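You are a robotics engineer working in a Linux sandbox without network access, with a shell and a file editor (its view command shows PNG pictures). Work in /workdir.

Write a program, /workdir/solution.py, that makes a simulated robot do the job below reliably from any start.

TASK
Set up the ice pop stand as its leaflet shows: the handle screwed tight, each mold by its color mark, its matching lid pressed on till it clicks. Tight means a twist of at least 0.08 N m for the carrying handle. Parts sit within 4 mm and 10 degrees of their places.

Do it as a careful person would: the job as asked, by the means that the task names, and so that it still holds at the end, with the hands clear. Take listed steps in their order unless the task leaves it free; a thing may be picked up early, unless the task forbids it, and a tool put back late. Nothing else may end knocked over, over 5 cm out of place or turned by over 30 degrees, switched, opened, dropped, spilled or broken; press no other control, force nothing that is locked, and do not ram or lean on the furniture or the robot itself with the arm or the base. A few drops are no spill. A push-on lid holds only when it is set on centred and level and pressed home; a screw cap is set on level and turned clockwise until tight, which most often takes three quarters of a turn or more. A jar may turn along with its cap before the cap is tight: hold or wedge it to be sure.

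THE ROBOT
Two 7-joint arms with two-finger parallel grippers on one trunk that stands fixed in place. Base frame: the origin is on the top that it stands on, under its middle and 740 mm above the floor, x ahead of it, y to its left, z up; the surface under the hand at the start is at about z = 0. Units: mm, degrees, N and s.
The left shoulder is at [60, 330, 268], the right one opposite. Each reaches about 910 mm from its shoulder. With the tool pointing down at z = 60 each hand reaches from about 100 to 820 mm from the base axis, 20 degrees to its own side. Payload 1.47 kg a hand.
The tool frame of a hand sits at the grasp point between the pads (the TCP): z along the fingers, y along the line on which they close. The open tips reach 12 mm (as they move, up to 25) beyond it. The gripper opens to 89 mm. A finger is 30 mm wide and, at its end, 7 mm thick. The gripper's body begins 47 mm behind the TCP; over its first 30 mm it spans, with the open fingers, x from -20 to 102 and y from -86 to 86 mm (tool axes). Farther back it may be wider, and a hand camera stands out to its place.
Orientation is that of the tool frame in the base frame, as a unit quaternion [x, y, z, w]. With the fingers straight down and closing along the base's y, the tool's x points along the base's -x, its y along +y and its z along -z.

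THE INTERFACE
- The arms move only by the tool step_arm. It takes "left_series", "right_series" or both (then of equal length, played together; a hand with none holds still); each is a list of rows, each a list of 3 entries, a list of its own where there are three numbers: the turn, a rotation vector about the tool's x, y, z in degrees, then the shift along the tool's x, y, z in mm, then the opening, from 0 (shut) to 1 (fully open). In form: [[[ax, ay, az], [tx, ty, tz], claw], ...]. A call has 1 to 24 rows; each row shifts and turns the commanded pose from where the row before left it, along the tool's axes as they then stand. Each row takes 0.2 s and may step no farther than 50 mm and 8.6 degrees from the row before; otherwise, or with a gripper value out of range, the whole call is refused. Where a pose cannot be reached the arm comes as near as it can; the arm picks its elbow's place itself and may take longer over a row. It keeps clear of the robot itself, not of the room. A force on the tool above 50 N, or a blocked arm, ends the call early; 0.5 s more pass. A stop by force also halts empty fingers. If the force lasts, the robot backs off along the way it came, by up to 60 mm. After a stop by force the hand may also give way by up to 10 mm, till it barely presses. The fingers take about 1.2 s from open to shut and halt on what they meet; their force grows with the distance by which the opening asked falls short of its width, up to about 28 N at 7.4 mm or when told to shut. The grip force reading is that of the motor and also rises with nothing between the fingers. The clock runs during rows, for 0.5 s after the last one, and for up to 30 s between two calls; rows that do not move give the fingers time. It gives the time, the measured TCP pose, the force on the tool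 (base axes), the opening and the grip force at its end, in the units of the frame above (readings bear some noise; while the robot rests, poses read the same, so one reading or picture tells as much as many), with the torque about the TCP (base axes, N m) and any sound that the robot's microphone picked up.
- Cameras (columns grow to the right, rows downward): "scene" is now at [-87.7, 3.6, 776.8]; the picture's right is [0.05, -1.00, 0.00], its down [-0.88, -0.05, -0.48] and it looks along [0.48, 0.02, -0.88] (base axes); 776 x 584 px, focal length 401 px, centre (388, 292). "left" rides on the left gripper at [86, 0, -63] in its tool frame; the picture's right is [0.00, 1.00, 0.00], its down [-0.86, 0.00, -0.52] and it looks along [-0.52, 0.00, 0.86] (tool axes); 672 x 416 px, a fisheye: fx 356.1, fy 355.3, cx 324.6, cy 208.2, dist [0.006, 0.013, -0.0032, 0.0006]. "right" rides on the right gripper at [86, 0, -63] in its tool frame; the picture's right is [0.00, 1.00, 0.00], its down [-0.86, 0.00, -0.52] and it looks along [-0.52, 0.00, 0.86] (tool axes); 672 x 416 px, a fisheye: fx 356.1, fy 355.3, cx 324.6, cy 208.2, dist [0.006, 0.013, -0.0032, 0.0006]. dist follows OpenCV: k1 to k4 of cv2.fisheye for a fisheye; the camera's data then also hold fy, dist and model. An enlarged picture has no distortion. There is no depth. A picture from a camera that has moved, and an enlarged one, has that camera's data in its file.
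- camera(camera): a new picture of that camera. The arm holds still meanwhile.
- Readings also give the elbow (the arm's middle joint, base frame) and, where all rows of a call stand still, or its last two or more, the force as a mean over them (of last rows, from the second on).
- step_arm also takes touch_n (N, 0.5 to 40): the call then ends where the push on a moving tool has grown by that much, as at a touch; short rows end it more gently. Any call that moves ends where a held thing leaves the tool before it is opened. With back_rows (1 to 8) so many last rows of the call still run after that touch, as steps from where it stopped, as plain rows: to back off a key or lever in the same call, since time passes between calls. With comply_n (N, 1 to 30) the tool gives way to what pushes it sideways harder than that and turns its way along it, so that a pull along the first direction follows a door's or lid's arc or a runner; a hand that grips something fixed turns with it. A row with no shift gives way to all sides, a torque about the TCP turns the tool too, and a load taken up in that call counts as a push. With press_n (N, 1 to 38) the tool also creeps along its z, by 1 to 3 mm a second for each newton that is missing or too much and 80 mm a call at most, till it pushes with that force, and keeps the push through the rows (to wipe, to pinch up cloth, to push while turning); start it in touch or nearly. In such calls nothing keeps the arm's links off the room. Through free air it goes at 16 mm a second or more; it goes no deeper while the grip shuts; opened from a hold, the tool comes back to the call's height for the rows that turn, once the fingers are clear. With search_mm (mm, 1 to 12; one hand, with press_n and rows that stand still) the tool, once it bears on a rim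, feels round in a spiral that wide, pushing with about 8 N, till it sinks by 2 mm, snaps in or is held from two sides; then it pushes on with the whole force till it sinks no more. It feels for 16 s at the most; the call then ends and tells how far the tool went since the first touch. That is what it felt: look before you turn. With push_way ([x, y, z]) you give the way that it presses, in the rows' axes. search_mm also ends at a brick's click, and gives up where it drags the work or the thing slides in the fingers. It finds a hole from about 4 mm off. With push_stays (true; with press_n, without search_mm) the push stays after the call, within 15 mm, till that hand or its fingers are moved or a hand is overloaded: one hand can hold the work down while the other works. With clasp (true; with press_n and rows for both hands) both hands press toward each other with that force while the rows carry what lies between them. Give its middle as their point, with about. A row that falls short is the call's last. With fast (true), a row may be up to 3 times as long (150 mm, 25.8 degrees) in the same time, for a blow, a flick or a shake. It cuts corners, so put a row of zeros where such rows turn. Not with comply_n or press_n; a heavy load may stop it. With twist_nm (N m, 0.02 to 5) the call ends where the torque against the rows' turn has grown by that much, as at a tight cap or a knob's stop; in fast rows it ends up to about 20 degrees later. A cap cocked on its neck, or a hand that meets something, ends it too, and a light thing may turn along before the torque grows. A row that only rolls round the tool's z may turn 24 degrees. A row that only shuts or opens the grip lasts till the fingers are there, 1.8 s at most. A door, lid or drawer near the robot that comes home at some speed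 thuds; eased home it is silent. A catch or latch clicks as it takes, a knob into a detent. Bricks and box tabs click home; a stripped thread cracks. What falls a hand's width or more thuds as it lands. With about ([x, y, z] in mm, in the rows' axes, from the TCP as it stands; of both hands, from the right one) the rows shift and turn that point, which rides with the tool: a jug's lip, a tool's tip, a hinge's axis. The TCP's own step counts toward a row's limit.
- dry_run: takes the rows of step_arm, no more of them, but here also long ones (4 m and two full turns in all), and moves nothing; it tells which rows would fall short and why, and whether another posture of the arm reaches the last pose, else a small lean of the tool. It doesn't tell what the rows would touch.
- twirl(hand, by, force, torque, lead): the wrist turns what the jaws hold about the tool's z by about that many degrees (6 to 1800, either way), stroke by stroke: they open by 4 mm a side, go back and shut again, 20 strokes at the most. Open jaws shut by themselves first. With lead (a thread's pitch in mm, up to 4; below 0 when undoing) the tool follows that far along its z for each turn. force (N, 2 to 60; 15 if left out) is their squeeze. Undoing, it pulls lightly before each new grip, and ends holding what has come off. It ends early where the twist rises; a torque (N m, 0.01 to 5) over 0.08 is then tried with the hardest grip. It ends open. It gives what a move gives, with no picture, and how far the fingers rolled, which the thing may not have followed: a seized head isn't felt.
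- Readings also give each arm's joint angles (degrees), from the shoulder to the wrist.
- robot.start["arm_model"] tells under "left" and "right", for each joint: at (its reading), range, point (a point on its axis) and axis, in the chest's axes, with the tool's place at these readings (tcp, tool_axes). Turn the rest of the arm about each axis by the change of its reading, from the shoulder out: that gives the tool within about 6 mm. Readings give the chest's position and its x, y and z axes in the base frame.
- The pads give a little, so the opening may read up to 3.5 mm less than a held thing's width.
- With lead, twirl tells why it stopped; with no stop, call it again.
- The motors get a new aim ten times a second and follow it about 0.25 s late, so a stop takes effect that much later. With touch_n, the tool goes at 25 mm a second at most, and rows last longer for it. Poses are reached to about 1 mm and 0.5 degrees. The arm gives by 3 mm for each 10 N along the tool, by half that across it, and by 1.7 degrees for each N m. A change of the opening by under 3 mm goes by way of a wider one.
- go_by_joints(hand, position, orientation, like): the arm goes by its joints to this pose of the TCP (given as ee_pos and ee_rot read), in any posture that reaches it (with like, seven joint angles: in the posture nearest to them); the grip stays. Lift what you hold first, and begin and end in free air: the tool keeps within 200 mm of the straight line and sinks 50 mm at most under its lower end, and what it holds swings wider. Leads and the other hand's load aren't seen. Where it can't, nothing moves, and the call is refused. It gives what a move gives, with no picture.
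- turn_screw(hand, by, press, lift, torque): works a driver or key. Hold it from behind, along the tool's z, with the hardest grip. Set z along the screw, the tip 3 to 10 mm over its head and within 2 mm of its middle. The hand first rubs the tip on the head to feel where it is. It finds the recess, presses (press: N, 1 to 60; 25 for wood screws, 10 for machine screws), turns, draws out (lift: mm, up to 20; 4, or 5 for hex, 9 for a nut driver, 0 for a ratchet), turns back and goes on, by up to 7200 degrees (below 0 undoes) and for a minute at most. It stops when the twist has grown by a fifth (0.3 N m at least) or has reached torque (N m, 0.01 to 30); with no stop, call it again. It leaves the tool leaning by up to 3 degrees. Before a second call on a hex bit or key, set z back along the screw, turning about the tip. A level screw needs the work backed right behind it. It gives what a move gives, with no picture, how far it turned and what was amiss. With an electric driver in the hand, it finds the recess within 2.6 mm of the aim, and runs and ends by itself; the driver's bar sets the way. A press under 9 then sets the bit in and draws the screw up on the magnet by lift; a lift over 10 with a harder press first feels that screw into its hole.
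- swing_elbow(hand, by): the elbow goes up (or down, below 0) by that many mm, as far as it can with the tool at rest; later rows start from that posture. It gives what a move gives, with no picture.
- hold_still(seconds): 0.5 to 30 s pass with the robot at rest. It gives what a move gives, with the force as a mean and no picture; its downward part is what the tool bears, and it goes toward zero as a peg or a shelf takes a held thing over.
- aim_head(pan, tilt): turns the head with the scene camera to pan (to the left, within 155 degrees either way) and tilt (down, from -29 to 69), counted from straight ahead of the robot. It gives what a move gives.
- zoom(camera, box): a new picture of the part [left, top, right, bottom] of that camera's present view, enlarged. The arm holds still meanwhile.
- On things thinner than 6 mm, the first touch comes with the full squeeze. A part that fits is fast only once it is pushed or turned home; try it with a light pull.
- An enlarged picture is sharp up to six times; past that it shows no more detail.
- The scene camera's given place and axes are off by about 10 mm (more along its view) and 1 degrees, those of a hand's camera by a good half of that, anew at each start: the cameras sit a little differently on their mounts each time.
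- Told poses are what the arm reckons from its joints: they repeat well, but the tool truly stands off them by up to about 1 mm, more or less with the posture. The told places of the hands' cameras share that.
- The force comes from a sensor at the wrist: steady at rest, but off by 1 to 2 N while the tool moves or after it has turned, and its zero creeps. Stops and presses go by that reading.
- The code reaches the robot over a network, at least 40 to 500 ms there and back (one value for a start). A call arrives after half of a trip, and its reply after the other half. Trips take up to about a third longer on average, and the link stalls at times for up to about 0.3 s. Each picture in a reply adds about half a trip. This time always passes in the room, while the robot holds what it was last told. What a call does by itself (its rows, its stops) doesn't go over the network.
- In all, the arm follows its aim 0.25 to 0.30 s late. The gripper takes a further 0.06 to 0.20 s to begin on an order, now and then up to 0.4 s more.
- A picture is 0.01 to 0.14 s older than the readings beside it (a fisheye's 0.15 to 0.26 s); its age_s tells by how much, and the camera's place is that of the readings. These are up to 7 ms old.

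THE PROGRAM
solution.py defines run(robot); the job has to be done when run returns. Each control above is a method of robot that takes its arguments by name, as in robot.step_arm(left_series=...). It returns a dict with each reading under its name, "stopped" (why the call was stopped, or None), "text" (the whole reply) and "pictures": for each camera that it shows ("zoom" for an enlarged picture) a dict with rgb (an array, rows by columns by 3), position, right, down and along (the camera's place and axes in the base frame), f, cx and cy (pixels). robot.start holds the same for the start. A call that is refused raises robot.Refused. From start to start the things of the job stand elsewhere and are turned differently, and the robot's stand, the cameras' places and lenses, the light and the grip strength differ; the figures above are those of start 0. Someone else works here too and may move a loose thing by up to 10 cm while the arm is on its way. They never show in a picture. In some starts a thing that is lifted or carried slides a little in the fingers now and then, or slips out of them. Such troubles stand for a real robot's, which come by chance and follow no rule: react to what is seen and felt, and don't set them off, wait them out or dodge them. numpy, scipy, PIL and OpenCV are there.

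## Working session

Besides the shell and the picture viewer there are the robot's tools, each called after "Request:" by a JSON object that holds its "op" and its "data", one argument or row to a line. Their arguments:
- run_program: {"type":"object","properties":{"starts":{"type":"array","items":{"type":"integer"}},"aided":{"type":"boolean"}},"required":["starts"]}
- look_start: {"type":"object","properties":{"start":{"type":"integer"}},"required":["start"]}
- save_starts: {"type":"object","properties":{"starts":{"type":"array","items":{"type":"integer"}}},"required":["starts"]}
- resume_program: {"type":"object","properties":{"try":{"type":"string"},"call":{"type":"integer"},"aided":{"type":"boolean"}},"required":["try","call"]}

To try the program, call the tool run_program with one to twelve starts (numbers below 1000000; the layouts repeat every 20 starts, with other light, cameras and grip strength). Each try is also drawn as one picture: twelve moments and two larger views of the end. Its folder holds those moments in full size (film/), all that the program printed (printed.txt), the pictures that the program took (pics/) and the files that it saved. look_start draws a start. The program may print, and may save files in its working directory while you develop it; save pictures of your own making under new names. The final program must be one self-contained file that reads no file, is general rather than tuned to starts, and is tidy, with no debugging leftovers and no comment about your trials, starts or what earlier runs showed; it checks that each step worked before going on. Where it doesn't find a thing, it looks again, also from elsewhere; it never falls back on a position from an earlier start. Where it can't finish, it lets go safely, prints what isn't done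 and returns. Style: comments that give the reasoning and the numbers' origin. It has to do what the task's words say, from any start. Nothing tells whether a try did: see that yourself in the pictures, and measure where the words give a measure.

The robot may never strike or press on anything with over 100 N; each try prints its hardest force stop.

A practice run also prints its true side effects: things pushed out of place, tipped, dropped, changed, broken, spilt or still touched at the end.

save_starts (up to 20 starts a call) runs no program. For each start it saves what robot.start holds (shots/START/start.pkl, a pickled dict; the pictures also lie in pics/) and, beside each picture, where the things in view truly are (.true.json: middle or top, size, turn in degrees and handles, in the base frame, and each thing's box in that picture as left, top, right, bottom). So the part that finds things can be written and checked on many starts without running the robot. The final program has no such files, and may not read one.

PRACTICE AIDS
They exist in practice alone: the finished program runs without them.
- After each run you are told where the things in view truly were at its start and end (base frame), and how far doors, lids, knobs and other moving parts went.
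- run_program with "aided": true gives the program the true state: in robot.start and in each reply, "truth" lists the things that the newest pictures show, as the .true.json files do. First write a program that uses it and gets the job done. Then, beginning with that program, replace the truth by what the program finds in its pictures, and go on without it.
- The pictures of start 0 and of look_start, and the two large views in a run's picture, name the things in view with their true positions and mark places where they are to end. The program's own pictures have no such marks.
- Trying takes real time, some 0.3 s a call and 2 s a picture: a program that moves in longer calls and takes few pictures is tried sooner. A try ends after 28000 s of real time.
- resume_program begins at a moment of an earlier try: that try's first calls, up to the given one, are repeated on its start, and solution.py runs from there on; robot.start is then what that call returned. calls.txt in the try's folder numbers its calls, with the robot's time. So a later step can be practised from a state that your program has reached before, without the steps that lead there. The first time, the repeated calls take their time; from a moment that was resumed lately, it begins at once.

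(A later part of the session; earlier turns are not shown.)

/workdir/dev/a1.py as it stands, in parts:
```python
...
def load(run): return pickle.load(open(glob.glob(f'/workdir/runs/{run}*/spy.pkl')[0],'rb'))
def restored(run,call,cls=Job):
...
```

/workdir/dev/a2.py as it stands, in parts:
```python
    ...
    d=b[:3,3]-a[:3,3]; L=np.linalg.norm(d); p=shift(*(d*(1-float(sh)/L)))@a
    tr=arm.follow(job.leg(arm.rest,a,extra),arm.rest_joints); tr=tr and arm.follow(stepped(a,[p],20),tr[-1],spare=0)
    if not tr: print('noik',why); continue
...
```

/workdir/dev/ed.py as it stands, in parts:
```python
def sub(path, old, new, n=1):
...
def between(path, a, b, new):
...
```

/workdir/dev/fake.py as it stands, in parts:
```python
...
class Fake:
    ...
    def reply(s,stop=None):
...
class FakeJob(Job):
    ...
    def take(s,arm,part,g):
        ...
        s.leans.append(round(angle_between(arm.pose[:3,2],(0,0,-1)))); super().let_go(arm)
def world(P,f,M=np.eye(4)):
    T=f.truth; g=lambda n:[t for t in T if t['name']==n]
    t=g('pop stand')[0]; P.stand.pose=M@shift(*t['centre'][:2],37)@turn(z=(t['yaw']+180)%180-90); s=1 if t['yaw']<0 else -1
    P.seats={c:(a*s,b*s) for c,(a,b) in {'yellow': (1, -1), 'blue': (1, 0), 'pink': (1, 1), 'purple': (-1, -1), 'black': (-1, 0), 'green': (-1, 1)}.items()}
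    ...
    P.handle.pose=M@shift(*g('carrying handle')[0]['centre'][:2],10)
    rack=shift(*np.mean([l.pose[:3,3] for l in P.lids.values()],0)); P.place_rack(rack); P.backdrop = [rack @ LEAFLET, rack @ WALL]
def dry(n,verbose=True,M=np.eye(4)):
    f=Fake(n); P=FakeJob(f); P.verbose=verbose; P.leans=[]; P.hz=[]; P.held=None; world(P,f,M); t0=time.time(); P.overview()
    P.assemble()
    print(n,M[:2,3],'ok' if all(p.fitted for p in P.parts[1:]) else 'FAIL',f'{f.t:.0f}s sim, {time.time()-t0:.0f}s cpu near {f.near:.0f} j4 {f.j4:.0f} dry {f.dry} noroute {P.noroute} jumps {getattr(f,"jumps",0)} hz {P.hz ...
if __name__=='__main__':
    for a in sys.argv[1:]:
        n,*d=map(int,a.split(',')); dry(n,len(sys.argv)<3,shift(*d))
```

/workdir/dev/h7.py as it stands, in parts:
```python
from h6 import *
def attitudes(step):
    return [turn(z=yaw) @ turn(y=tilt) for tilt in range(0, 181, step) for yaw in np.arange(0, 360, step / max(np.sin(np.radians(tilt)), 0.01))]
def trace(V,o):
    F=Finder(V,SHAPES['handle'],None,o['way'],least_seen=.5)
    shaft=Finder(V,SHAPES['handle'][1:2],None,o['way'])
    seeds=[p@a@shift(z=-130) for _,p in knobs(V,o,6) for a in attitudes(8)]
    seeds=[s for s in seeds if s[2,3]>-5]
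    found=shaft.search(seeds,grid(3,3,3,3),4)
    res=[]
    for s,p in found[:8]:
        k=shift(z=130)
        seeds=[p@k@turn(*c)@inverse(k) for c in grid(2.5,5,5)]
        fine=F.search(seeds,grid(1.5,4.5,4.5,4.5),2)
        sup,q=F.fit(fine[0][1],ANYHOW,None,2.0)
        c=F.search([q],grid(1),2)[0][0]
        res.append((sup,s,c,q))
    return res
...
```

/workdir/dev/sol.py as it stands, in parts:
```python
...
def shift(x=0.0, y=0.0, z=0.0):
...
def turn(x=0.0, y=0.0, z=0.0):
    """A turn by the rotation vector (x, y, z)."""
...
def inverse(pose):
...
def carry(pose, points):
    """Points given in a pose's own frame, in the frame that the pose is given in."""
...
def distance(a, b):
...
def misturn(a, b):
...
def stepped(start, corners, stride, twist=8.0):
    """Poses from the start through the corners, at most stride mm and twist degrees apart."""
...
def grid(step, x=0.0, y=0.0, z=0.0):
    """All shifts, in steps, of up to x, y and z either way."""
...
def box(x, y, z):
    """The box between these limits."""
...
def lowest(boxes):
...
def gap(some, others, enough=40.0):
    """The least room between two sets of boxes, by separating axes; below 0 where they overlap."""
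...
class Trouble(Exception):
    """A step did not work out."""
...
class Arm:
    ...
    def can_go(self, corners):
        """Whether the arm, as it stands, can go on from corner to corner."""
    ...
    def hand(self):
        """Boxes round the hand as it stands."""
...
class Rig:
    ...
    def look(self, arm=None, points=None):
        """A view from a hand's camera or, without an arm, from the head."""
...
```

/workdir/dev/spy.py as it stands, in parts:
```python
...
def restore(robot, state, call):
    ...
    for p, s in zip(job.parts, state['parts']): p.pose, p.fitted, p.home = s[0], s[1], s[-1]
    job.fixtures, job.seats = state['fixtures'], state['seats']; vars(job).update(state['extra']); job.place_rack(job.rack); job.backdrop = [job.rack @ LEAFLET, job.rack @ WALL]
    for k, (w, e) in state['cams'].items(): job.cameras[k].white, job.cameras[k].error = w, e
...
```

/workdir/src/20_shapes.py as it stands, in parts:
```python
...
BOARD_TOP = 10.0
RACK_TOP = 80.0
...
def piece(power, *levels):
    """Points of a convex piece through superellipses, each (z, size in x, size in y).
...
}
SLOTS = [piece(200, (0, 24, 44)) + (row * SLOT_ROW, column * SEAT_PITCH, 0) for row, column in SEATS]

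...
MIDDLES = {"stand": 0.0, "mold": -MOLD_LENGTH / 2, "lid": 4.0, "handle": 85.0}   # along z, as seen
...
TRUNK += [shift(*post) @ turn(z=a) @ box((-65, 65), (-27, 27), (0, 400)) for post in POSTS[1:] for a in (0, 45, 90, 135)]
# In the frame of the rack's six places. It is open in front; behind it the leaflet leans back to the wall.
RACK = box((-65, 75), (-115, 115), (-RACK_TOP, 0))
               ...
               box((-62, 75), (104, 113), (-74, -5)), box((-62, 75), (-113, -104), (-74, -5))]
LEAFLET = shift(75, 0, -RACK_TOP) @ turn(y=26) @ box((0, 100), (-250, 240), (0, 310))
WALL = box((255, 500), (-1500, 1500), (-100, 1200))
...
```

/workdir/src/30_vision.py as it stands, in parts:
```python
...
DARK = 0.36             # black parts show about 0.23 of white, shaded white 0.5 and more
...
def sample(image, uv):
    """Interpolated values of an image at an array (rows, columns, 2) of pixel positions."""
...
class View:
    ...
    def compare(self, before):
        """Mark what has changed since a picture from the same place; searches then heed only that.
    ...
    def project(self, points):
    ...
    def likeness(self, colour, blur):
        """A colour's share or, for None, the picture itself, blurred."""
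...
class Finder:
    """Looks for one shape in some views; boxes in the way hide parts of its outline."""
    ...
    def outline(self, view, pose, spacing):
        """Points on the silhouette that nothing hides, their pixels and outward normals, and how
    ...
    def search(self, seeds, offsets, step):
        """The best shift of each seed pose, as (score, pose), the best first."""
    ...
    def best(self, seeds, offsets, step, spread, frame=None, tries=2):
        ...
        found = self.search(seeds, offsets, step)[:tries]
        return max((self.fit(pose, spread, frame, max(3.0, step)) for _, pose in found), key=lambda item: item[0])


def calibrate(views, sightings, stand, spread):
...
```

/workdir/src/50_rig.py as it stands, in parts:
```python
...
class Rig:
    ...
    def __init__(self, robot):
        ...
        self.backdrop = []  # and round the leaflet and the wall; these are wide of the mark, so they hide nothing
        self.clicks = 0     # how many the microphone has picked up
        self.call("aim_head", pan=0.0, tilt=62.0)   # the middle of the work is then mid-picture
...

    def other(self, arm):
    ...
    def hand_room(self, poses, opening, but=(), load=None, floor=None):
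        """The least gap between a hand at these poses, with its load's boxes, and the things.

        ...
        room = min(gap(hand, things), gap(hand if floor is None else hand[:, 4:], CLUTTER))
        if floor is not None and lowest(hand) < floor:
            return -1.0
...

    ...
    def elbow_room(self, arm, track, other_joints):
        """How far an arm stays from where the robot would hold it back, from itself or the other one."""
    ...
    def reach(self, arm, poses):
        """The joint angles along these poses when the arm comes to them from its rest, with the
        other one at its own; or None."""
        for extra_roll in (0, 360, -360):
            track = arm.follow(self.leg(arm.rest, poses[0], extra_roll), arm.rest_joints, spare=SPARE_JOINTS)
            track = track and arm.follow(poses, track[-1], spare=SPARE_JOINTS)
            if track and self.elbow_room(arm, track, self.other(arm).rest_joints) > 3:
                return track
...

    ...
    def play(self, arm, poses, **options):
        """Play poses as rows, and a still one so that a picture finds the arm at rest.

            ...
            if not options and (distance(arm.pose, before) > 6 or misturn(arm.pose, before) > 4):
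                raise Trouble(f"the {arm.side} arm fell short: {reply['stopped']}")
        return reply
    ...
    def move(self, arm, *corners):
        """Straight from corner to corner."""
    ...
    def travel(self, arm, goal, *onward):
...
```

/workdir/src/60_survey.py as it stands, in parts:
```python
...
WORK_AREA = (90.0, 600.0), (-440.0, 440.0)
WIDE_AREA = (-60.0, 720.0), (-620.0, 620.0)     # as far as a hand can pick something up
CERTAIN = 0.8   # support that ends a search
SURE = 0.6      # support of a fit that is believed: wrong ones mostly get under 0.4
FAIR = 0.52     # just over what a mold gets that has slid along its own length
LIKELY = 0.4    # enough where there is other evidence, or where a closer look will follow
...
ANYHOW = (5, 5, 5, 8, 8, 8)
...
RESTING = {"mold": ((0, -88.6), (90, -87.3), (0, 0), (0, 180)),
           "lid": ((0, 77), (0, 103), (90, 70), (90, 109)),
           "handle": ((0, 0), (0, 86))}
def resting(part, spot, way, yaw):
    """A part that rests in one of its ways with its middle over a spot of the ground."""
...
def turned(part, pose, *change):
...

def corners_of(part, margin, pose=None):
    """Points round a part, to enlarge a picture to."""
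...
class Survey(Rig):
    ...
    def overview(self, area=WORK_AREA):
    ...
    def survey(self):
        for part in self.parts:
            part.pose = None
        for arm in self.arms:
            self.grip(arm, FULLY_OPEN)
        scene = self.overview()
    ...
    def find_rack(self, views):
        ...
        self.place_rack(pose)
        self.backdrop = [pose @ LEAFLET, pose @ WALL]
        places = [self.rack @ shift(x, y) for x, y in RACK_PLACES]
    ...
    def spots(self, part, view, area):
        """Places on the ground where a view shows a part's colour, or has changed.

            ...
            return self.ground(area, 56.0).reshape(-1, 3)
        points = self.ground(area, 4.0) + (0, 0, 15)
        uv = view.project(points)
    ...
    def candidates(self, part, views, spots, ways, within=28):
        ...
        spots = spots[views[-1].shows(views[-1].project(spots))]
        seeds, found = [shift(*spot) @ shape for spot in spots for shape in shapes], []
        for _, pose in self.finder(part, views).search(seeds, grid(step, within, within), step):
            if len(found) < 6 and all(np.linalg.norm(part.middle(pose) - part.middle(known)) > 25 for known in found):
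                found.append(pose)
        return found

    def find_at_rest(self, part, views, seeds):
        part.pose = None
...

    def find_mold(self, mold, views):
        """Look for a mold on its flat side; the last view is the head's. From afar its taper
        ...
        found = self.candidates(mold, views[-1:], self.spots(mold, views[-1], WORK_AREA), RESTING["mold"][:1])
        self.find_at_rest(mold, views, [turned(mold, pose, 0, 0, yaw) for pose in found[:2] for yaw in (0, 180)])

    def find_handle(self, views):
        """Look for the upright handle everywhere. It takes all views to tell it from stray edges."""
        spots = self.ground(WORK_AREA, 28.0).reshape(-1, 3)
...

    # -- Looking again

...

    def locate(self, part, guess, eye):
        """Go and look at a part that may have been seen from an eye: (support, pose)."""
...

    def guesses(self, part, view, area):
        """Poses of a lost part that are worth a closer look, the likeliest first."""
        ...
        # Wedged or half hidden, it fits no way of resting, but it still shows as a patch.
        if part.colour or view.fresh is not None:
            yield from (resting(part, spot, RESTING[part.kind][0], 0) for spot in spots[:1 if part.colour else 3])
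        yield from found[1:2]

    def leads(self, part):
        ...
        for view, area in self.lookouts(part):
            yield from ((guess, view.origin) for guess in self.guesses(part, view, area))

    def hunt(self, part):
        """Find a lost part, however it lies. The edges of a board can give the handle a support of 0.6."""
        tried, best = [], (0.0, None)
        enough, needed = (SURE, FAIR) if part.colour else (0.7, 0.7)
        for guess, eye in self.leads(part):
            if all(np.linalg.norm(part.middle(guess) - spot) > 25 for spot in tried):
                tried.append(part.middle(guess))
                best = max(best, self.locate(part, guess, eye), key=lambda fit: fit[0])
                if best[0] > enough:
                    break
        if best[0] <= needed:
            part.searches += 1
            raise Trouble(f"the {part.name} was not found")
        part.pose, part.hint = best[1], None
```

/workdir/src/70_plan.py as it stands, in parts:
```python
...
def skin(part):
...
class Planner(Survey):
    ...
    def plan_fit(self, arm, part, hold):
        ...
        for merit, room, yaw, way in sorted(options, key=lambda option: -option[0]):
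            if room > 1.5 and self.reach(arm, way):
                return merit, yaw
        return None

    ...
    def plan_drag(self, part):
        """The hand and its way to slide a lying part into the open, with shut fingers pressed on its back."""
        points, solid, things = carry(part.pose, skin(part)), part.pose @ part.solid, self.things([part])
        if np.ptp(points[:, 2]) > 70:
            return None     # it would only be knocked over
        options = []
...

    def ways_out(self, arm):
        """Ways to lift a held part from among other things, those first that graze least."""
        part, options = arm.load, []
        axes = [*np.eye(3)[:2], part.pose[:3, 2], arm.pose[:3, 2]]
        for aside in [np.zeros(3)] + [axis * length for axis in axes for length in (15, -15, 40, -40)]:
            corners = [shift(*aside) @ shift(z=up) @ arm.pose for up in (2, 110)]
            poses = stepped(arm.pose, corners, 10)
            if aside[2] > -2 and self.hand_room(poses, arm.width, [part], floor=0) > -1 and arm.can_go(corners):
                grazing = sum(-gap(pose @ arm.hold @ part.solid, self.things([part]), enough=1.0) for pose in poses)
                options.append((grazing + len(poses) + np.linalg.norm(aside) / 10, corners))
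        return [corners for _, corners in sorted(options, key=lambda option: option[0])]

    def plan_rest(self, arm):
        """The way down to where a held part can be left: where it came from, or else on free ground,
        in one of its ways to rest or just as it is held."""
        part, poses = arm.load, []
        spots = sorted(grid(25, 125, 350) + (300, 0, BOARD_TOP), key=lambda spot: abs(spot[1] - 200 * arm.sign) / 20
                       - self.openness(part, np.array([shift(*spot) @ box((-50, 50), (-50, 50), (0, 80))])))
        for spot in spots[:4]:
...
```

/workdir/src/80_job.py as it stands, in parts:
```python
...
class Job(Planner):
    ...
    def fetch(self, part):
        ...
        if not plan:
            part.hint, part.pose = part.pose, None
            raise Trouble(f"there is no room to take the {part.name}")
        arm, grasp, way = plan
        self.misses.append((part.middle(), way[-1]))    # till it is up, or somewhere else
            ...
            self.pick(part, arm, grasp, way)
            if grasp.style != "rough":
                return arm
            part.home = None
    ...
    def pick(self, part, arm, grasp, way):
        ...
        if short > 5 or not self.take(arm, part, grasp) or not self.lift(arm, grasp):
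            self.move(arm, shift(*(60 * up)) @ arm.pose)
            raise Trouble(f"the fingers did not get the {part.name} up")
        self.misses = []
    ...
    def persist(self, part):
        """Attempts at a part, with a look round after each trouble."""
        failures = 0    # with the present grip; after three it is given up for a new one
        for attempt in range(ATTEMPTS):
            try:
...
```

```bash
cd /workdir/dev; sed -i 's/tr=arm.follow(job.leg(arm.rest,a,extra),arm.rest_joints);/tr=arm.follow(job.leg(arm.rest,a,extra),arm.rest_joints,0);/; s/PILLAR/TRUNK[2]/' a2.py; python3 a2.py 2>&1 | grep other | cut -c1-150
```

```text
r [189. 174. 100.] yaw-0 lean15 et the other arm [[256, 183, 176], [247, 172, 172], [324, 277, 277]] hand 99 J4 116
r [184. 180. 200.] yaw-0 lean15 et the other arm [[293, 235, 181], [242, 172, 172], [263, 200, 200]] hand 94 J4 109
r [179. 186. 330.] yaw-0 lean15 et the other arm [[378, 338, 214], [240, 179, 179], [228, 154, 154]] hand 85 J4 92
r [164. 204.  40.] yaw-90 lean0 et the other arm [[234, 164, 163], [234, 164, 163], [354, 311, 311]] hand 83 J4 109
r [178. 187. 220.] yaw90 lean0 et the other arm [[285, 272, 187], [213, 208, 187], [224, 193, 193]] hand 101 J4 100
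r [192. 170. 220.] yaw-90 lean20 et the other arm [[291, 239, 189], [231, 185, 183], [197, 154, 154]] hand 91 J4 80
r [264. 269. 200.] yaw-0 lean15 et the other arm [[265, 229, 190], [225, 185, 185], [208, 155, 155]] hand 73 J4 80
r [256. 272. 330.] yaw-0 lean15 et the other arm [[354, 333, 224], [231, 205, 205], [163, 90, 90]] hand 95 J4 58
r [180. 294. 100.] yaw-180 lean0 et the other arm [[188, 148, 125], [181, 139, 125], [256, 224, 224]] hand 63 J4 80
r [133. 150. 100.] yaw-0 lean15 et the other arm [[263, 193, 182], [250, 177, 177], [327, 281, 281]] hand 107 J4 122
r [144. 123. 200.] yaw-0 lean15 et the other arm [[332, 269, 216], [280, 205, 205], [303, 237, 237]] hand 134 J4 124
r [127. 165. 330.] yaw-0 lean15 et the other arm [[387, 343, 210], [237, 165, 165], [236, 160, 160]] hand 83 J4 97
r [132. 154. 100.] yaw-180 lean0 et the other arm [[248, 206, 190], [233, 194, 190], [313, 284, 284]] hand 103 J4 119
r [126. 168.  40.] yaw-90 lean0 et the other arm [[252, 176, 175], [252, 176, 175], [370, 323, 323]] hand 53 J4 119
r [132. 153. 220.] yaw90 lean0 et the other arm [[299, 276, 192], [219, 203, 192], [237, 211, 211]] hand 120 J4 108
r [148. 113. 220.] yaw-90 lean20 et the other arm [[308, 243, 207], [241, 179, 179], [236, 185, 185]] hand 80 J4 99
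l [ 188. -175.  100.] yaw-0 lean15 et the other arm [[255, 182, 174], [246, 171, 171], [323, 276, 276]] hand 98 J4 116
l [ 185. -178.  200.] yaw-0 lean15 et the other arm [[295, 236, 184], [245, 174, 174], [266, 203, 203]] hand 96 J4 110
l [ 178. -187.  330.] yaw-0 lean15 et the other arm [[377, 337, 212], [238, 177, 177], [226, 152, 152]] hand 83 J4 91
l [ 163. -205.   40.] yaw90 lean0 et the other arm [[232, 163, 162], [232, 163, 162], [353, 311, 311]] hand 82 J4 109
l [ 178. -187.  220.] yaw-90 lean0 et the other arm [[285, 272, 186], [213, 208, 186], [224, 193, 193]] hand 100 J4 100
l [ 192. -170.  220.] yaw90 lean20 et the other arm [[291, 238, 187], [230, 184, 182], [196, 153, 153]] hand 90 J4 80
```

```bash
cd /workdir/dev; cp -r ../src /tmp/src_022; cat > /tmp/e1.py <<'E'
from ed import *
# --- handle finder
sub('20_shapes.py', '''SLOTS = [piece''', '''KNOB_MIDDLE = 130.0     # from any side the handle's knob looks much like this ball
BALL = [piece(2, *[(16.5 * np.sin(a), 33 * np.cos(a), 33 * np.cos(a)) for a in np.radians(range(-75, 76, 15))])]
SLOTS = [piece''')
sub('30_vision.py', '''        return max((self.fit(pose, spread, frame, max(3.0, step)) for _, pose in found), key=lambda item: item[0])

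''', '''        reach = np.clip(3.0, step, 1.5 * step)
        return max((self.fit(pose, spread, frame, reach) for _, pose in found), key=lambda item: item[0])


class KnobFinder(Finder):
    """Looks for a round outline whose middle is white."""

    def contrast(self, view, pose, offsets, step):
        total, count = super().contrast(view, pose, offsets, step)
        middle = sample(view.likeness(None, 8), view.project(pose[:3, 3] + offsets)[None])[0]
        return np.array([total * (middle.min(1) > np.maximum(0.8 * middle.max(1), DARK)), count])

''')
sub('60_survey.py', '''def corners_of(''', '''def attitudes(step):
    """Turns that point z every way, about so many degrees apart."""
    return [turn(z=yaw) @ turn(y=tilt) for tilt in range(0, 181, step)
            for yaw in np.arange(0, 360, step / max(np.sin(np.radians(tilt)), 0.01))]


def distinct(found, middle, count):
    """The first few poses that a search has found whose middles are 25 mm apart."""
    poses = []
    for _, pose in found:
        if len(poses) < count and all(np.linalg.norm(middle(pose) - middle(known)) > 25 for known in poses):
            poses.append(pose)
    return poses


def corners_of(''')
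between('60_survey.py', '''        """Places on the ground where a view shows a part's colour, or has changed.''', '''        points = self.ground(area, 4.0)''',
'''        """Places on the ground where a view shows a part's colour, or has changed."""
''')
sub('60_survey.py', '''        seeds, found = [shift(*spot) @ shape for spot in spots for shape in shapes], []
        for _, pose in self.finder(part, views).search(seeds, grid(step, within, within), step):
            if len(found) < 6 and all(np.linalg.norm(part.middle(pose) - part.middle(known)) > 25 for known in found):
                found.append(pose)
        return found
''', '''        seeds = [shift(*spot) @ shape for spot in spots for shape in shapes]
        return distinct(self.finder(part, views).search(seeds, grid(step, within, within), step), part.middle, 6)
''')
between('60_survey.py', '''    def find_at_rest(''', '''    def find_mold(''', '''    def find_at_rest(self, part, views, seeds, needed):
        """Take the best of some poses; if it is in doubt, only as a hint for a closer look."""
        part.pose = None
        if seeds:
            support, pose = self.finder(part, views).best(seeds, grid(2, 8, 8), 2, (5, 5, 1, 0.1, 0.1, 6), tries=12)
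            if support > needed:
                part.pose = pose
            elif part.hint is None:
                part.hint = pose

''')
sub('60_survey.py', '''        self.find_at_rest(mold, views, [turned(mold, pose, 0, 0, yaw) for pose in found[:2] for yaw in (0, 180)])''',
'''        self.find_at_rest(mold, views, [turned(mold, pose, 0, 0, yaw) for pose in found[:2] for yaw in (0, 180)], LIKELY)''')
between('60_survey.py', '''        """Look for the upright handle everywhere.''', '''    # -- Looking again''', '''        """Look for the upright handle everywhere: in the head's view, and in all views together,
        which tell it better from stray edges where the hands see it too."""
        spots = self.ground(WORK_AREA, 28.0).reshape(-1, 3)
        self.find_at_rest(self.handle, views, [pose for some in (views[-1:], views) for pose in self.candidates(
            self.handle, some, spots, RESTING["handle"][:1], 14)], SURE)

''')
sub('60_survey.py', '''                part.pose = None
                if part.kind == "mold":
                    self.find_mold''', '''                part.hint, part.pose = known, None
                if part.kind == "mold":
                    self.find_mold''')
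between('60_survey.py', '''    def locate(self, part, guess, eye):''', '''    def guesses(''', '''    def best_of(self, part, fits):
        return max([(0.0, None)] + [fit for fit in fits if self.could_be(part, fit[1])], key=lambda fit: fit[0])

    def fit_handle(self, views, near):
        """The handle, however it lies near a point: (support, pose).

        Gleams and shadows along its thin shaft catch a fit that begins a few mm off. So the knob
        is found first, and the shaft is swung about that, coarsely and then finely.
        """
        things, pieces, pivot = self.things([self.handle]), self.handle.shape, shift(z=KNOB_MIDDLE)
        seeds = [shift(*spot) for spot in grid(36, 108, 108, 72) + (*near[:2], 102)]
        found = KnobFinder(views, BALL, None, things).search(seeds, grid(4, 18, 18, 18), 4)
        seeds = [ball @ attitude @ inverse(pivot) for ball in distinct(found, lambda pose: pose[:3, 3], 6)
                 for attitude in attitudes(8) if (ball @ attitude @ inverse(pivot))[2, 3] > -5]
        fits = []
        for _, pose in Finder(views, pieces[1:2], None, things).search(seeds, grid(3, 3, 3, 3), 4)[:4]:
            _, pose = Finder(views, pieces[2:], None, things).best(
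                [pose], grid(1.5, 6, 6, 6), 1.5, (3, 3, 3, 1, 1, 1), pose @ pivot)
            seeds = [pose @ pivot @ turn(*swing) @ inverse(pivot) for swing in grid(1, 7, 7)]
            fits.append(self.finder(self.handle, views, least_seen=0.5).best(
                seeds, grid(1, 1, 1, 1), 1, np.ones(6), pose @ pivot, tries=6))
        return self.best_of(self.handle, fits)

    def fit_coloured(self, part, views, guess, eye):
        """A mold or lid, however it lies near a guess that was made from an eye: (support, pose)."""
        middle, half = part.middle(guess), shift(z=MIDDLES[part.kind])
        finder = self.finder(part, views, least_seen=0.5)

        def refined(seeds, within):
            """The best fit near some seeds, and the same end for end, which has much the same outline."""
            fit = finder.best(seeds, grid(3, within, within, within), 3, ANYHOW, tries=5)
            flipped = [fit[1] @ half @ turn(y=180) @ shift(z=along) @ inverse(half) for along in range(-30, 31, 15)]
            return [fit, finder.best(flipped, grid(3, 9, 9, 9), 3, ANYHOW)]

        # If it lies on something, it is nearer to the eye than was thought, or one end of it is.
        sight = (eye - middle) / np.linalg.norm(eye - middle)
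        seeds = [shift(*(nearer * sight)) @ turned(part, guess, *(tilt * np.cross(guess[:3, 2], sight)))
                 for nearer in range(-18, 64, 9) for tilt in range(-32, 33, 8)]
        fits = [finder.fit(guess, ANYHOW)] + refined(seeds, 9)
        if self.best_of(part, fits)[0] <= CERTAIN:
            seeds = [shift(*middle) @ attitude @ turn(z=roll) @ inverse(half)
                     for attitude in attitudes(18) for roll in range(0, 180, 45)]
            found = (pose for _, pose in finder.search(seeds, grid(7, 35, 35, 35), 7) if self.could_be(part, pose))
            seeds = [turned(part, pose, *change) for pose in itertools.islice(found, 6) for change in grid(9, 9, 9, 9)]
            fits += refined(seeds + [guess], 6)
        return self.best_of(part, fits)

    def locate(self, part, guess, eye):
        """Go and look at a part that may have been seen from an eye: (support, pose)."""
        views = self.close_views(part.middle(guess) + grid(85, 85, 85, 85), 3, part)
        if len(views) < 2:
            return 0.0, None
        return self.fit_coloured(part, views, guess, eye) if part.colour else self.fit_handle(views, part.middle(guess))

    def lookouts(self, part):
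        """Views to seek a lost part in, each with its area: from the head, which knows what has
        changed, then, if it has a colour to tell it by, from the hands, which see what the head can't."""
        for area in (WORK_AREA, WIDE_AREA):
            yield self.overview(area).compare(self.first_looks[area]), area
        for y in (0, 260, -260) if part.colour else ():
            for view in self.close_views(grid(170, 170, 170) + (330, y, 0), 2, part):
                yield view, WIDE_AREA

''')
sub('60_survey.py', '''        if part.colour or view.fresh is not None:
            yield from (resting(part, spot, RESTING[part.kind][0], 0) for spot in spots[:1 if part.colour else 3])
''', '''        yield from (resting(part, spot, RESTING[part.kind][0], 0) for spot in spots[:1 if part.colour else 3])
''')
between('60_survey.py', '''            yield from ((guess, view.origin) for guess''', None, '''            yield from ((guess, view.origin) for guess in self.guesses(part, view, area))
        for spot in () if part.colour else sorted(grid(160, 160, 320) + (310, 0, 0), key=lambda spot: abs(spot[1])):
            yield shift(*spot) @ shift(z=-30), None     # the whole table, bit by bit

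    def hunt(self, part):
        """Find a lost part, however it lies."""
        tried, best = [], (0.0, None)
        for guess, eye in self.leads(part):
            if all(np.linalg.norm(part.middle(guess) - spot) > 25 for spot in tried):
                tried.append(part.middle(guess))
                best = max(best, self.locate(part, guess, eye), key=lambda fit: fit[0])
                if best[0] > SURE:
                    break
        if best[0] <= FAIR:
            part.searches += 1
            raise Trouble(f"the {part.name} was not found")
        part.pose, part.hint = best[1], None

''')
E
PYTHONPATH=. python3 /tmp/e1.py; tail -5 ../src/60_survey.py; sleep 200; cat /tmp/o0 /tmp/o1
```

```text
        if best[0] <= FAIR:
            part.searches += 1
            raise Trouble(f"the {part.name} was not found")
        part.pose, part.hint = best[1], None

2 127 182 0.37,0.15,0.28/77 0.28,0.16,0.16/95 0.29,0.24,0.22/68 13s
6 127 629 0.12,0.12,0.15/672 0.14,0.14,0.14/676 0.14,0.17,0.15/677 15s
8 127 156 0.84,0.72,0.43/1 0.83,0.78,0.44/1 0.66,0.65,0.37/5 13s
10 127 117 0.36,0.24,0.23/84 0.40,0.26,0.22/84 0.40,0.30,0.24/91 14s
12 127 200 0.34,0.26,0.17/191 0.43,0.32,0.18/196 0.38,0.41,0.17/204 15s
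14 127 224 0.35,0.31,0.16/171 0.38,0.40,0.15/185 0.16,0.12,0.13/308 17s
16 127 437 0.28,0.22,0.10/512 0.17,0.31,0.13/535 0.19,0.17,0.14/526 10s
18 135 287 0.37,0.21,0.26/177 0.36,0.23,0.26/178 0.39,0.21,0.25/183 16s
22 135 156 0.16,0.29,0.24/12 0.28,0.32,0.17/150 0.17,0.39,0.24/14 16s
24 135 358 0.10,0.08,0.11/475 0.03,0.19,0.09/480 0.14,0.10,0.11/373 17s
26 135 266 0.47,0.40,0.27/272 0.46,0.27,0.27/271 0.35,0.30,0.28/273 18s
28 135 307 0.09,0.14,0.01/339 0.27,0.32,0.09/306 0.19,0.16,0.10/320 17s
34 121 220 0.35,0.30,0.24/201 0.31,0.24,0.19/179 0.29,0.21,0.21/185 16s
36 121 371 0.38,0.28,0.23/459 0.36,0.34,0.23/455 0.38,0.18,0.22/458 20s
38 121 148 0.71,0.77,0.44/2 0.72,0.76,0.44/2 0.72,0.55,0.44/2 15s
40 121 257 0.23,0.23,0.09/388 0.25,0.25,0.10/394 0.24,0.19,0.10/389 17s
42 121 281 0.24,0.32,0.17/312 0.23,0.29,0.17/310 0.46,0.44,0.20/220 11s
48 125 165 0.11,0.28,0.19/84 0.22,0.19,0.40/102 0.21,0.29,0.38/97 14s
54 125 323 0.24,0.10,0.14/368 0.09,0.07,0.10/272 0.23,0.14,0.14/367 15s
3 127 236 0.11,0.09,0.13/250 0.19,0.11,0.19/253 0.15,0.11,0.17/247 15s
5 127 548 0.29,0.35,0.10/534 0.23,0.23,0.11/508 0.24,0.22,0.11/509 14s
7 127 187 0.09,0.08,0.09/330 0.13,0.17,0.10/352 0.18,0.10,0.13/321 14s
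9 127 128 0.35,0.26,0.16/74 0.34,0.27,0.17/41 0.34,0.28,0.15/188 15s
11 127 273 0.02,0.15,0.09/432 0.01,0.24,0.07/434 0.03,0.32,0.09/432 14s
13 127 177 0.54,0.57,0.20/227 0.52,0.46,0.20/228 0.57,0.56,0.19/227 14s
15 127 494 0.31,0.50,0.11/659 0.37,0.46,0.12/645 0.41,0.45,0.12/648 17s
19 135 216 0.18,0.10,0.13/119 0.18,0.11,0.12/119 0.04,0.00,0.17/32 16s
21 135 315 0.25,0.08,0.17/366 0.24,0.13,0.15/359 0.26,0.13,0.19/366 18s
23 135 218 0.21,0.23,0.14/351 0.29,0.16,0.18/336 0.19,0.16,0.14/344 16s
25 135 555 0.11,0.08,0.12/574 0.31,0.21,0.16/671 0.29,0.27,0.14/677 17s
27 135 239 0.12,0.10,0.13/135 0.19,0.16,0.13/133 0.14,0.19,0.13/136 18s
31 121 198 0.31,0.26,0.13/201 0.24,0.26,0.12/227 0.05,0.11,0.20/78 25s
37 121 327 0.20,0.32,0.15/398 0.19,0.46,0.12/323 0.14,0.30,0.08/392 20s
39 121 176 0.41,0.55,0.19/116 0.41,0.59,0.21/115 0.42,0.55,0.20/115 15s
41 121 195 0.26,0.19,0.14/182 0.28,0.19,0.16/184 0.27,0.20,0.15/185 19s
43 121 160 0.30,0.15,0.15/271 0.24,0.07,0.16/263 0.30,0.11,0.16/270 17s
47 125 241 0.14,0.16,0.10/309 0.14,0.16,0.09/286 0.11,0.18,0.12/301 16s
```

```bash
cd /workdir/dev; cat > /tmp/e2.py <<'E'
from ed import *
# --- boards
sub('20_shapes.py', '''LEAFLET = shift(75''', '''BOARDS = [box((-235, 20), side, (-RACK_TOP, BOARD_TOP - RACK_TOP - 1)) for side in ((130, 325), (-325, -130))]
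LEAFLET = shift(75''')
sub('20_shapes.py', '''# In the frame of the rack's six places. It is open in front; behind it the leaflet leans back to the wall.''',
'''# In the frame of the rack's six places. It is open in front, with a board to either side; behind it
# the leaflet leans back to the wall.''')
sub('50_rig.py', '''        self.clicks = 0 ''', '''        self.boards = []    # and round the boards, which only fingertips and dragged parts come near
        self.barred = []    # where an arm fell short: (arm, pose)
        self.clicks = 0 ''')
sub('50_rig.py', '''        if floor is not None and lowest(hand) < floor:''', '''        if floor is not None and (lowest(hand) < floor or gap(hand[:, :4], self.boards) < 0):''')
sub('60_survey.py', '''        self.backdrop = [pose @ LEAFLET, pose @ WALL]''', '''        self.backdrop, self.boards = [pose @ LEAFLET, pose @ WALL], [pose @ board for board in BOARDS]''')
sub('70_plan.py', '''        points, solid, things = carry(part.pose, skin(part)), part.pose @ part.solid, self.things([part])
''', '''        points, solid, things = carry(part.pose, skin(part)), part.pose @ part.solid, self.things([part])
        things += self.boards if points[:, 2].min() < BOARD_TOP / 2 else []
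''')
# --- barred
sub('50_rig.py', '''        other one at its own; or None."""
''', '''        other one at its own; or None."""
        if any(who is arm and distance(pose, barred) < 25 and misturn(pose, barred) < 4
               for who, barred in self.barred for pose in poses):
            return None
''')
sub('50_rig.py', '''                raise Trouble(f"the {arm.side} arm fell short: {reply['stopped']}")''',
'''                self.barred.append((arm, poses[-1]))
                raise Trouble(f"the {arm.side} arm fell short")''')
sub('70_plan.py', '''            if room > 1.5 and self.reach(arm, way):
                return merit, yaw
''', '''            track = room > 1.5 and self.reach(arm, way)
            if track:   # how near the robot lets its arms come is known only roughly
                return merit - max(0.0, 30 - self.elbow_room(arm, track, self.other(arm).rest_joints)) / 4, yaw
''')
sub('80_job.py', '''        failures = 0    # with the present grip; after three it is given up for a new one
''', '''        self.barred = []
        failures = 0    # with the present grip; after three it is given up for a new one
''')
# --- ways out
between('70_plan.py', '''    def ways_out(self, arm):''', '''    def plan_rest(''', '''    def ways_out(self, arm):
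        """Ways to lift a held part from among other things, those first that graze least."""
        part, options = arm.load, []
        things = self.things([part])
        # What it seems to pass through has a hole there, which it leaves freely along its own length.
        whole = [thing for thing in things if gap(part.pose @ part.solid, thing) > -2]
        axes = [(part.pose[:3, 2], whole)] + [(axis, things) for axis in (*np.eye(3)[:2], arm.pose[:3, 2])]
        for (axis, in_the_way), length in itertools.product(axes, (0, 15, -15, 30, -30, 45, -45, 70, -70)):
            corners = [shift(*(length * axis)) @ shift(z=up) @ arm.pose for up in (2, 110)]
            legs = (stepped(arm.pose, corners[:1], 5), in_the_way), (stepped(corners[0], corners[1:], 5), things)
            if (length * axis[2] > -2 and (length or in_the_way is whole) and arm.can_go(corners)
                    and self.hand_room(legs[0][0] + legs[1][0], arm.width, [part], floor=0) > -1):
                grazing = sum(1 - gap(pose @ arm.hold @ part.solid, solids, enough=1.0)
                              for poses, solids in legs for pose in poses)
                options.append((grazing + abs(length) / 10, corners))
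        return [corners for _, corners in sorted(options, key=lambda option: option[0])]

''')
sub('80_job.py', '''        if grasp.style != "rough":
            self.move(arm, shift(z=90) @ arm.pose)''', '''        if grasp.style == "side" or grasp.style == "end" and arm.load.pose[2, 2] > 0.99:
            self.move(arm, shift(z=90) @ arm.pose)''')
sub('80_job.py', '''            self.move(arm, shift(*(60 * up)) @ arm.pose)
            raise Trouble''', '''            part.hint, part.pose = part.pose, None
            self.move(arm, shift(*(60 * up)) @ arm.pose)
            raise Trouble''')
sub('../dev/a1.py', 'job.backdrop = [job.rack @ LEAFLET, job.rack @ WALL]', 'job.backdrop = [job.rack @ LEAFLET, job.rack @ WALL]; job.boards = [job.rack @ b for b in BOARDS]')
sub('../dev/spy.py', 'job.backdrop = [job.rack @ LEAFLET, job.rack @ WALL]', 'job.backdrop = [job.rack @ LEAFLET, job.rack @ WALL]; job.boards = [job.rack @ b for b in BOARDS]')
sub('../dev/fake.py', 'P.backdrop = [rack @ LEAFLET, rack @ WALL]', 'P.backdrop = [rack @ LEAFLET, rack @ WALL]; P.boards = [rack @ b for b in BOARDS]')
sub('../dev/fake.py', "P.stand.pose=M@shift(", "P.stand.pose=S@M@shift(")
sub('../dev/fake.py', "def world(P,f,M=np.eye(4)):", "def world(P,f,M=np.eye(4),S=np.eye(4)):")
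sub('../dev/fake.py', "def dry(n,verbose=True,M=np.eye(4)):", "def dry(n,verbose=True,M=np.eye(4),S=np.eye(4)):")
sub('../dev/fake.py', "world(P,f,M);", "world(P,f,M,S);")
sub('../dev/fake.py', "print(n,M[:2,3],", "print(n,M[:2,3],P.stand.pose[:2,3].round(),")
sub('../dev/fake.py', "dry(n,len(sys.argv)<3,shift(*d))", "dry(n,len(sys.argv)<3,shift(*d[:2]),shift(*d[2:]))")
E
PYTHONPATH=. python3 /tmp/e2.py; pkill -f h9.py; cd ..; bash dev/build.sh dev/spy.py dev/full.py; cd dev; cat > h2.py <<'E'
from a1 import *
for run,call,name in (('022_start127',623,'blue'),('022_start125',747,'green'),('022_start132',604,'blue')):
    job,f,st=restored(run,call,FakeJob); job.verbose=True
    part=job.lids[name]
    arm,grasp,way=next(filter(None,job.plans(part))); print(run,arm.side,grasp.style,part.pose[:3,2])
    job.travel(arm,*way); job.play(arm,way[1:]); job.take(arm,part,grasp); t0=time.time()
    print([(c[0]-arm.pose)[:3,3].round().tolist() for c in job.ways_out(arm)[:4]],time.time()-t0)
E
python3 h2.py
```

```text
022_start127 left rough [ 0.9  -0.13  0.42]
blue lid rough left [484.  14. 115.] yaw-7 lean-5 cost 3.9
[[13.0, -2.0, 8.0], [0.0, 0.0, 2.0], [2.0, -2.0, 32.0], [4.0, -2.0, 47.0]] 0.23098111152648926
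022_start125 left rough [-0.9  -0.08  0.44]
green lid rough left [278.  74. 112.] yaw-175 lean-4 cost 3.5
[[0.0, 0.0, 2.0], [-1.0, -0.0, 17.0], [-2.0, -1.0, 32.0], [-3.0, -1.0, 47.0]] 0.24009037017822266
022_start132 right rough [ 0.27  0.89 -0.37]
blue lid rough right [ 203. -121.   97.] yaw33 lean58 cost 15.0
[[-4.0, -13.0, 8.0], [0.0, 0.0, 2.0], [0.0, -15.0, 2.0], [0.0, -30.0, 2.0]] 0.22824645042419434
```

```bash
cd /workdir; ls; wc -l src/*.py; ls runs | tail -20; cat dev/h2.py
```

```text
__pycache__
dev
dump.py
pics
runs
shots
solution.py
src
start0
   159 src/10_geometry.py
    95 src/20_shapes.py
   335 src/30_vision.py
   161 src/40_arm.py
   234 src/50_rig.py
   485 src/60_survey.py
   330 src/70_plan.py
   384 src/80_job.py
  2183 total
017_start109
018_start7
019_start104
019_start107
019_start108
019_start109
020_start111
020_start112
020_start113
020_start116
021_start110
021_start115
021_start118
021_start122
022_start121
022_start125
022_start127
022_start132
022_start134
022_start135
from a1 import *
for run,call,name in (('022_start127',623,'blue'),('022_start125',747,'green'),('022_start132',604,'blue')):
    job,f,st=restored(run,call,FakeJob); job.verbose=True
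    part=job.lids[name]
    arm,grasp,way=next(filter(None,job.plans(part))); print(run,arm.side,grasp.style,part.pose[:3,2])
    job.travel(arm,*way); job.play(arm,way[1:]); job.take(arm,part,grasp); t0=time.time()
    print([(c[0]-arm.pose)[:3,3].round().tolist() for c in job.ways_out(arm)[:4]],time.time()-t0)
```

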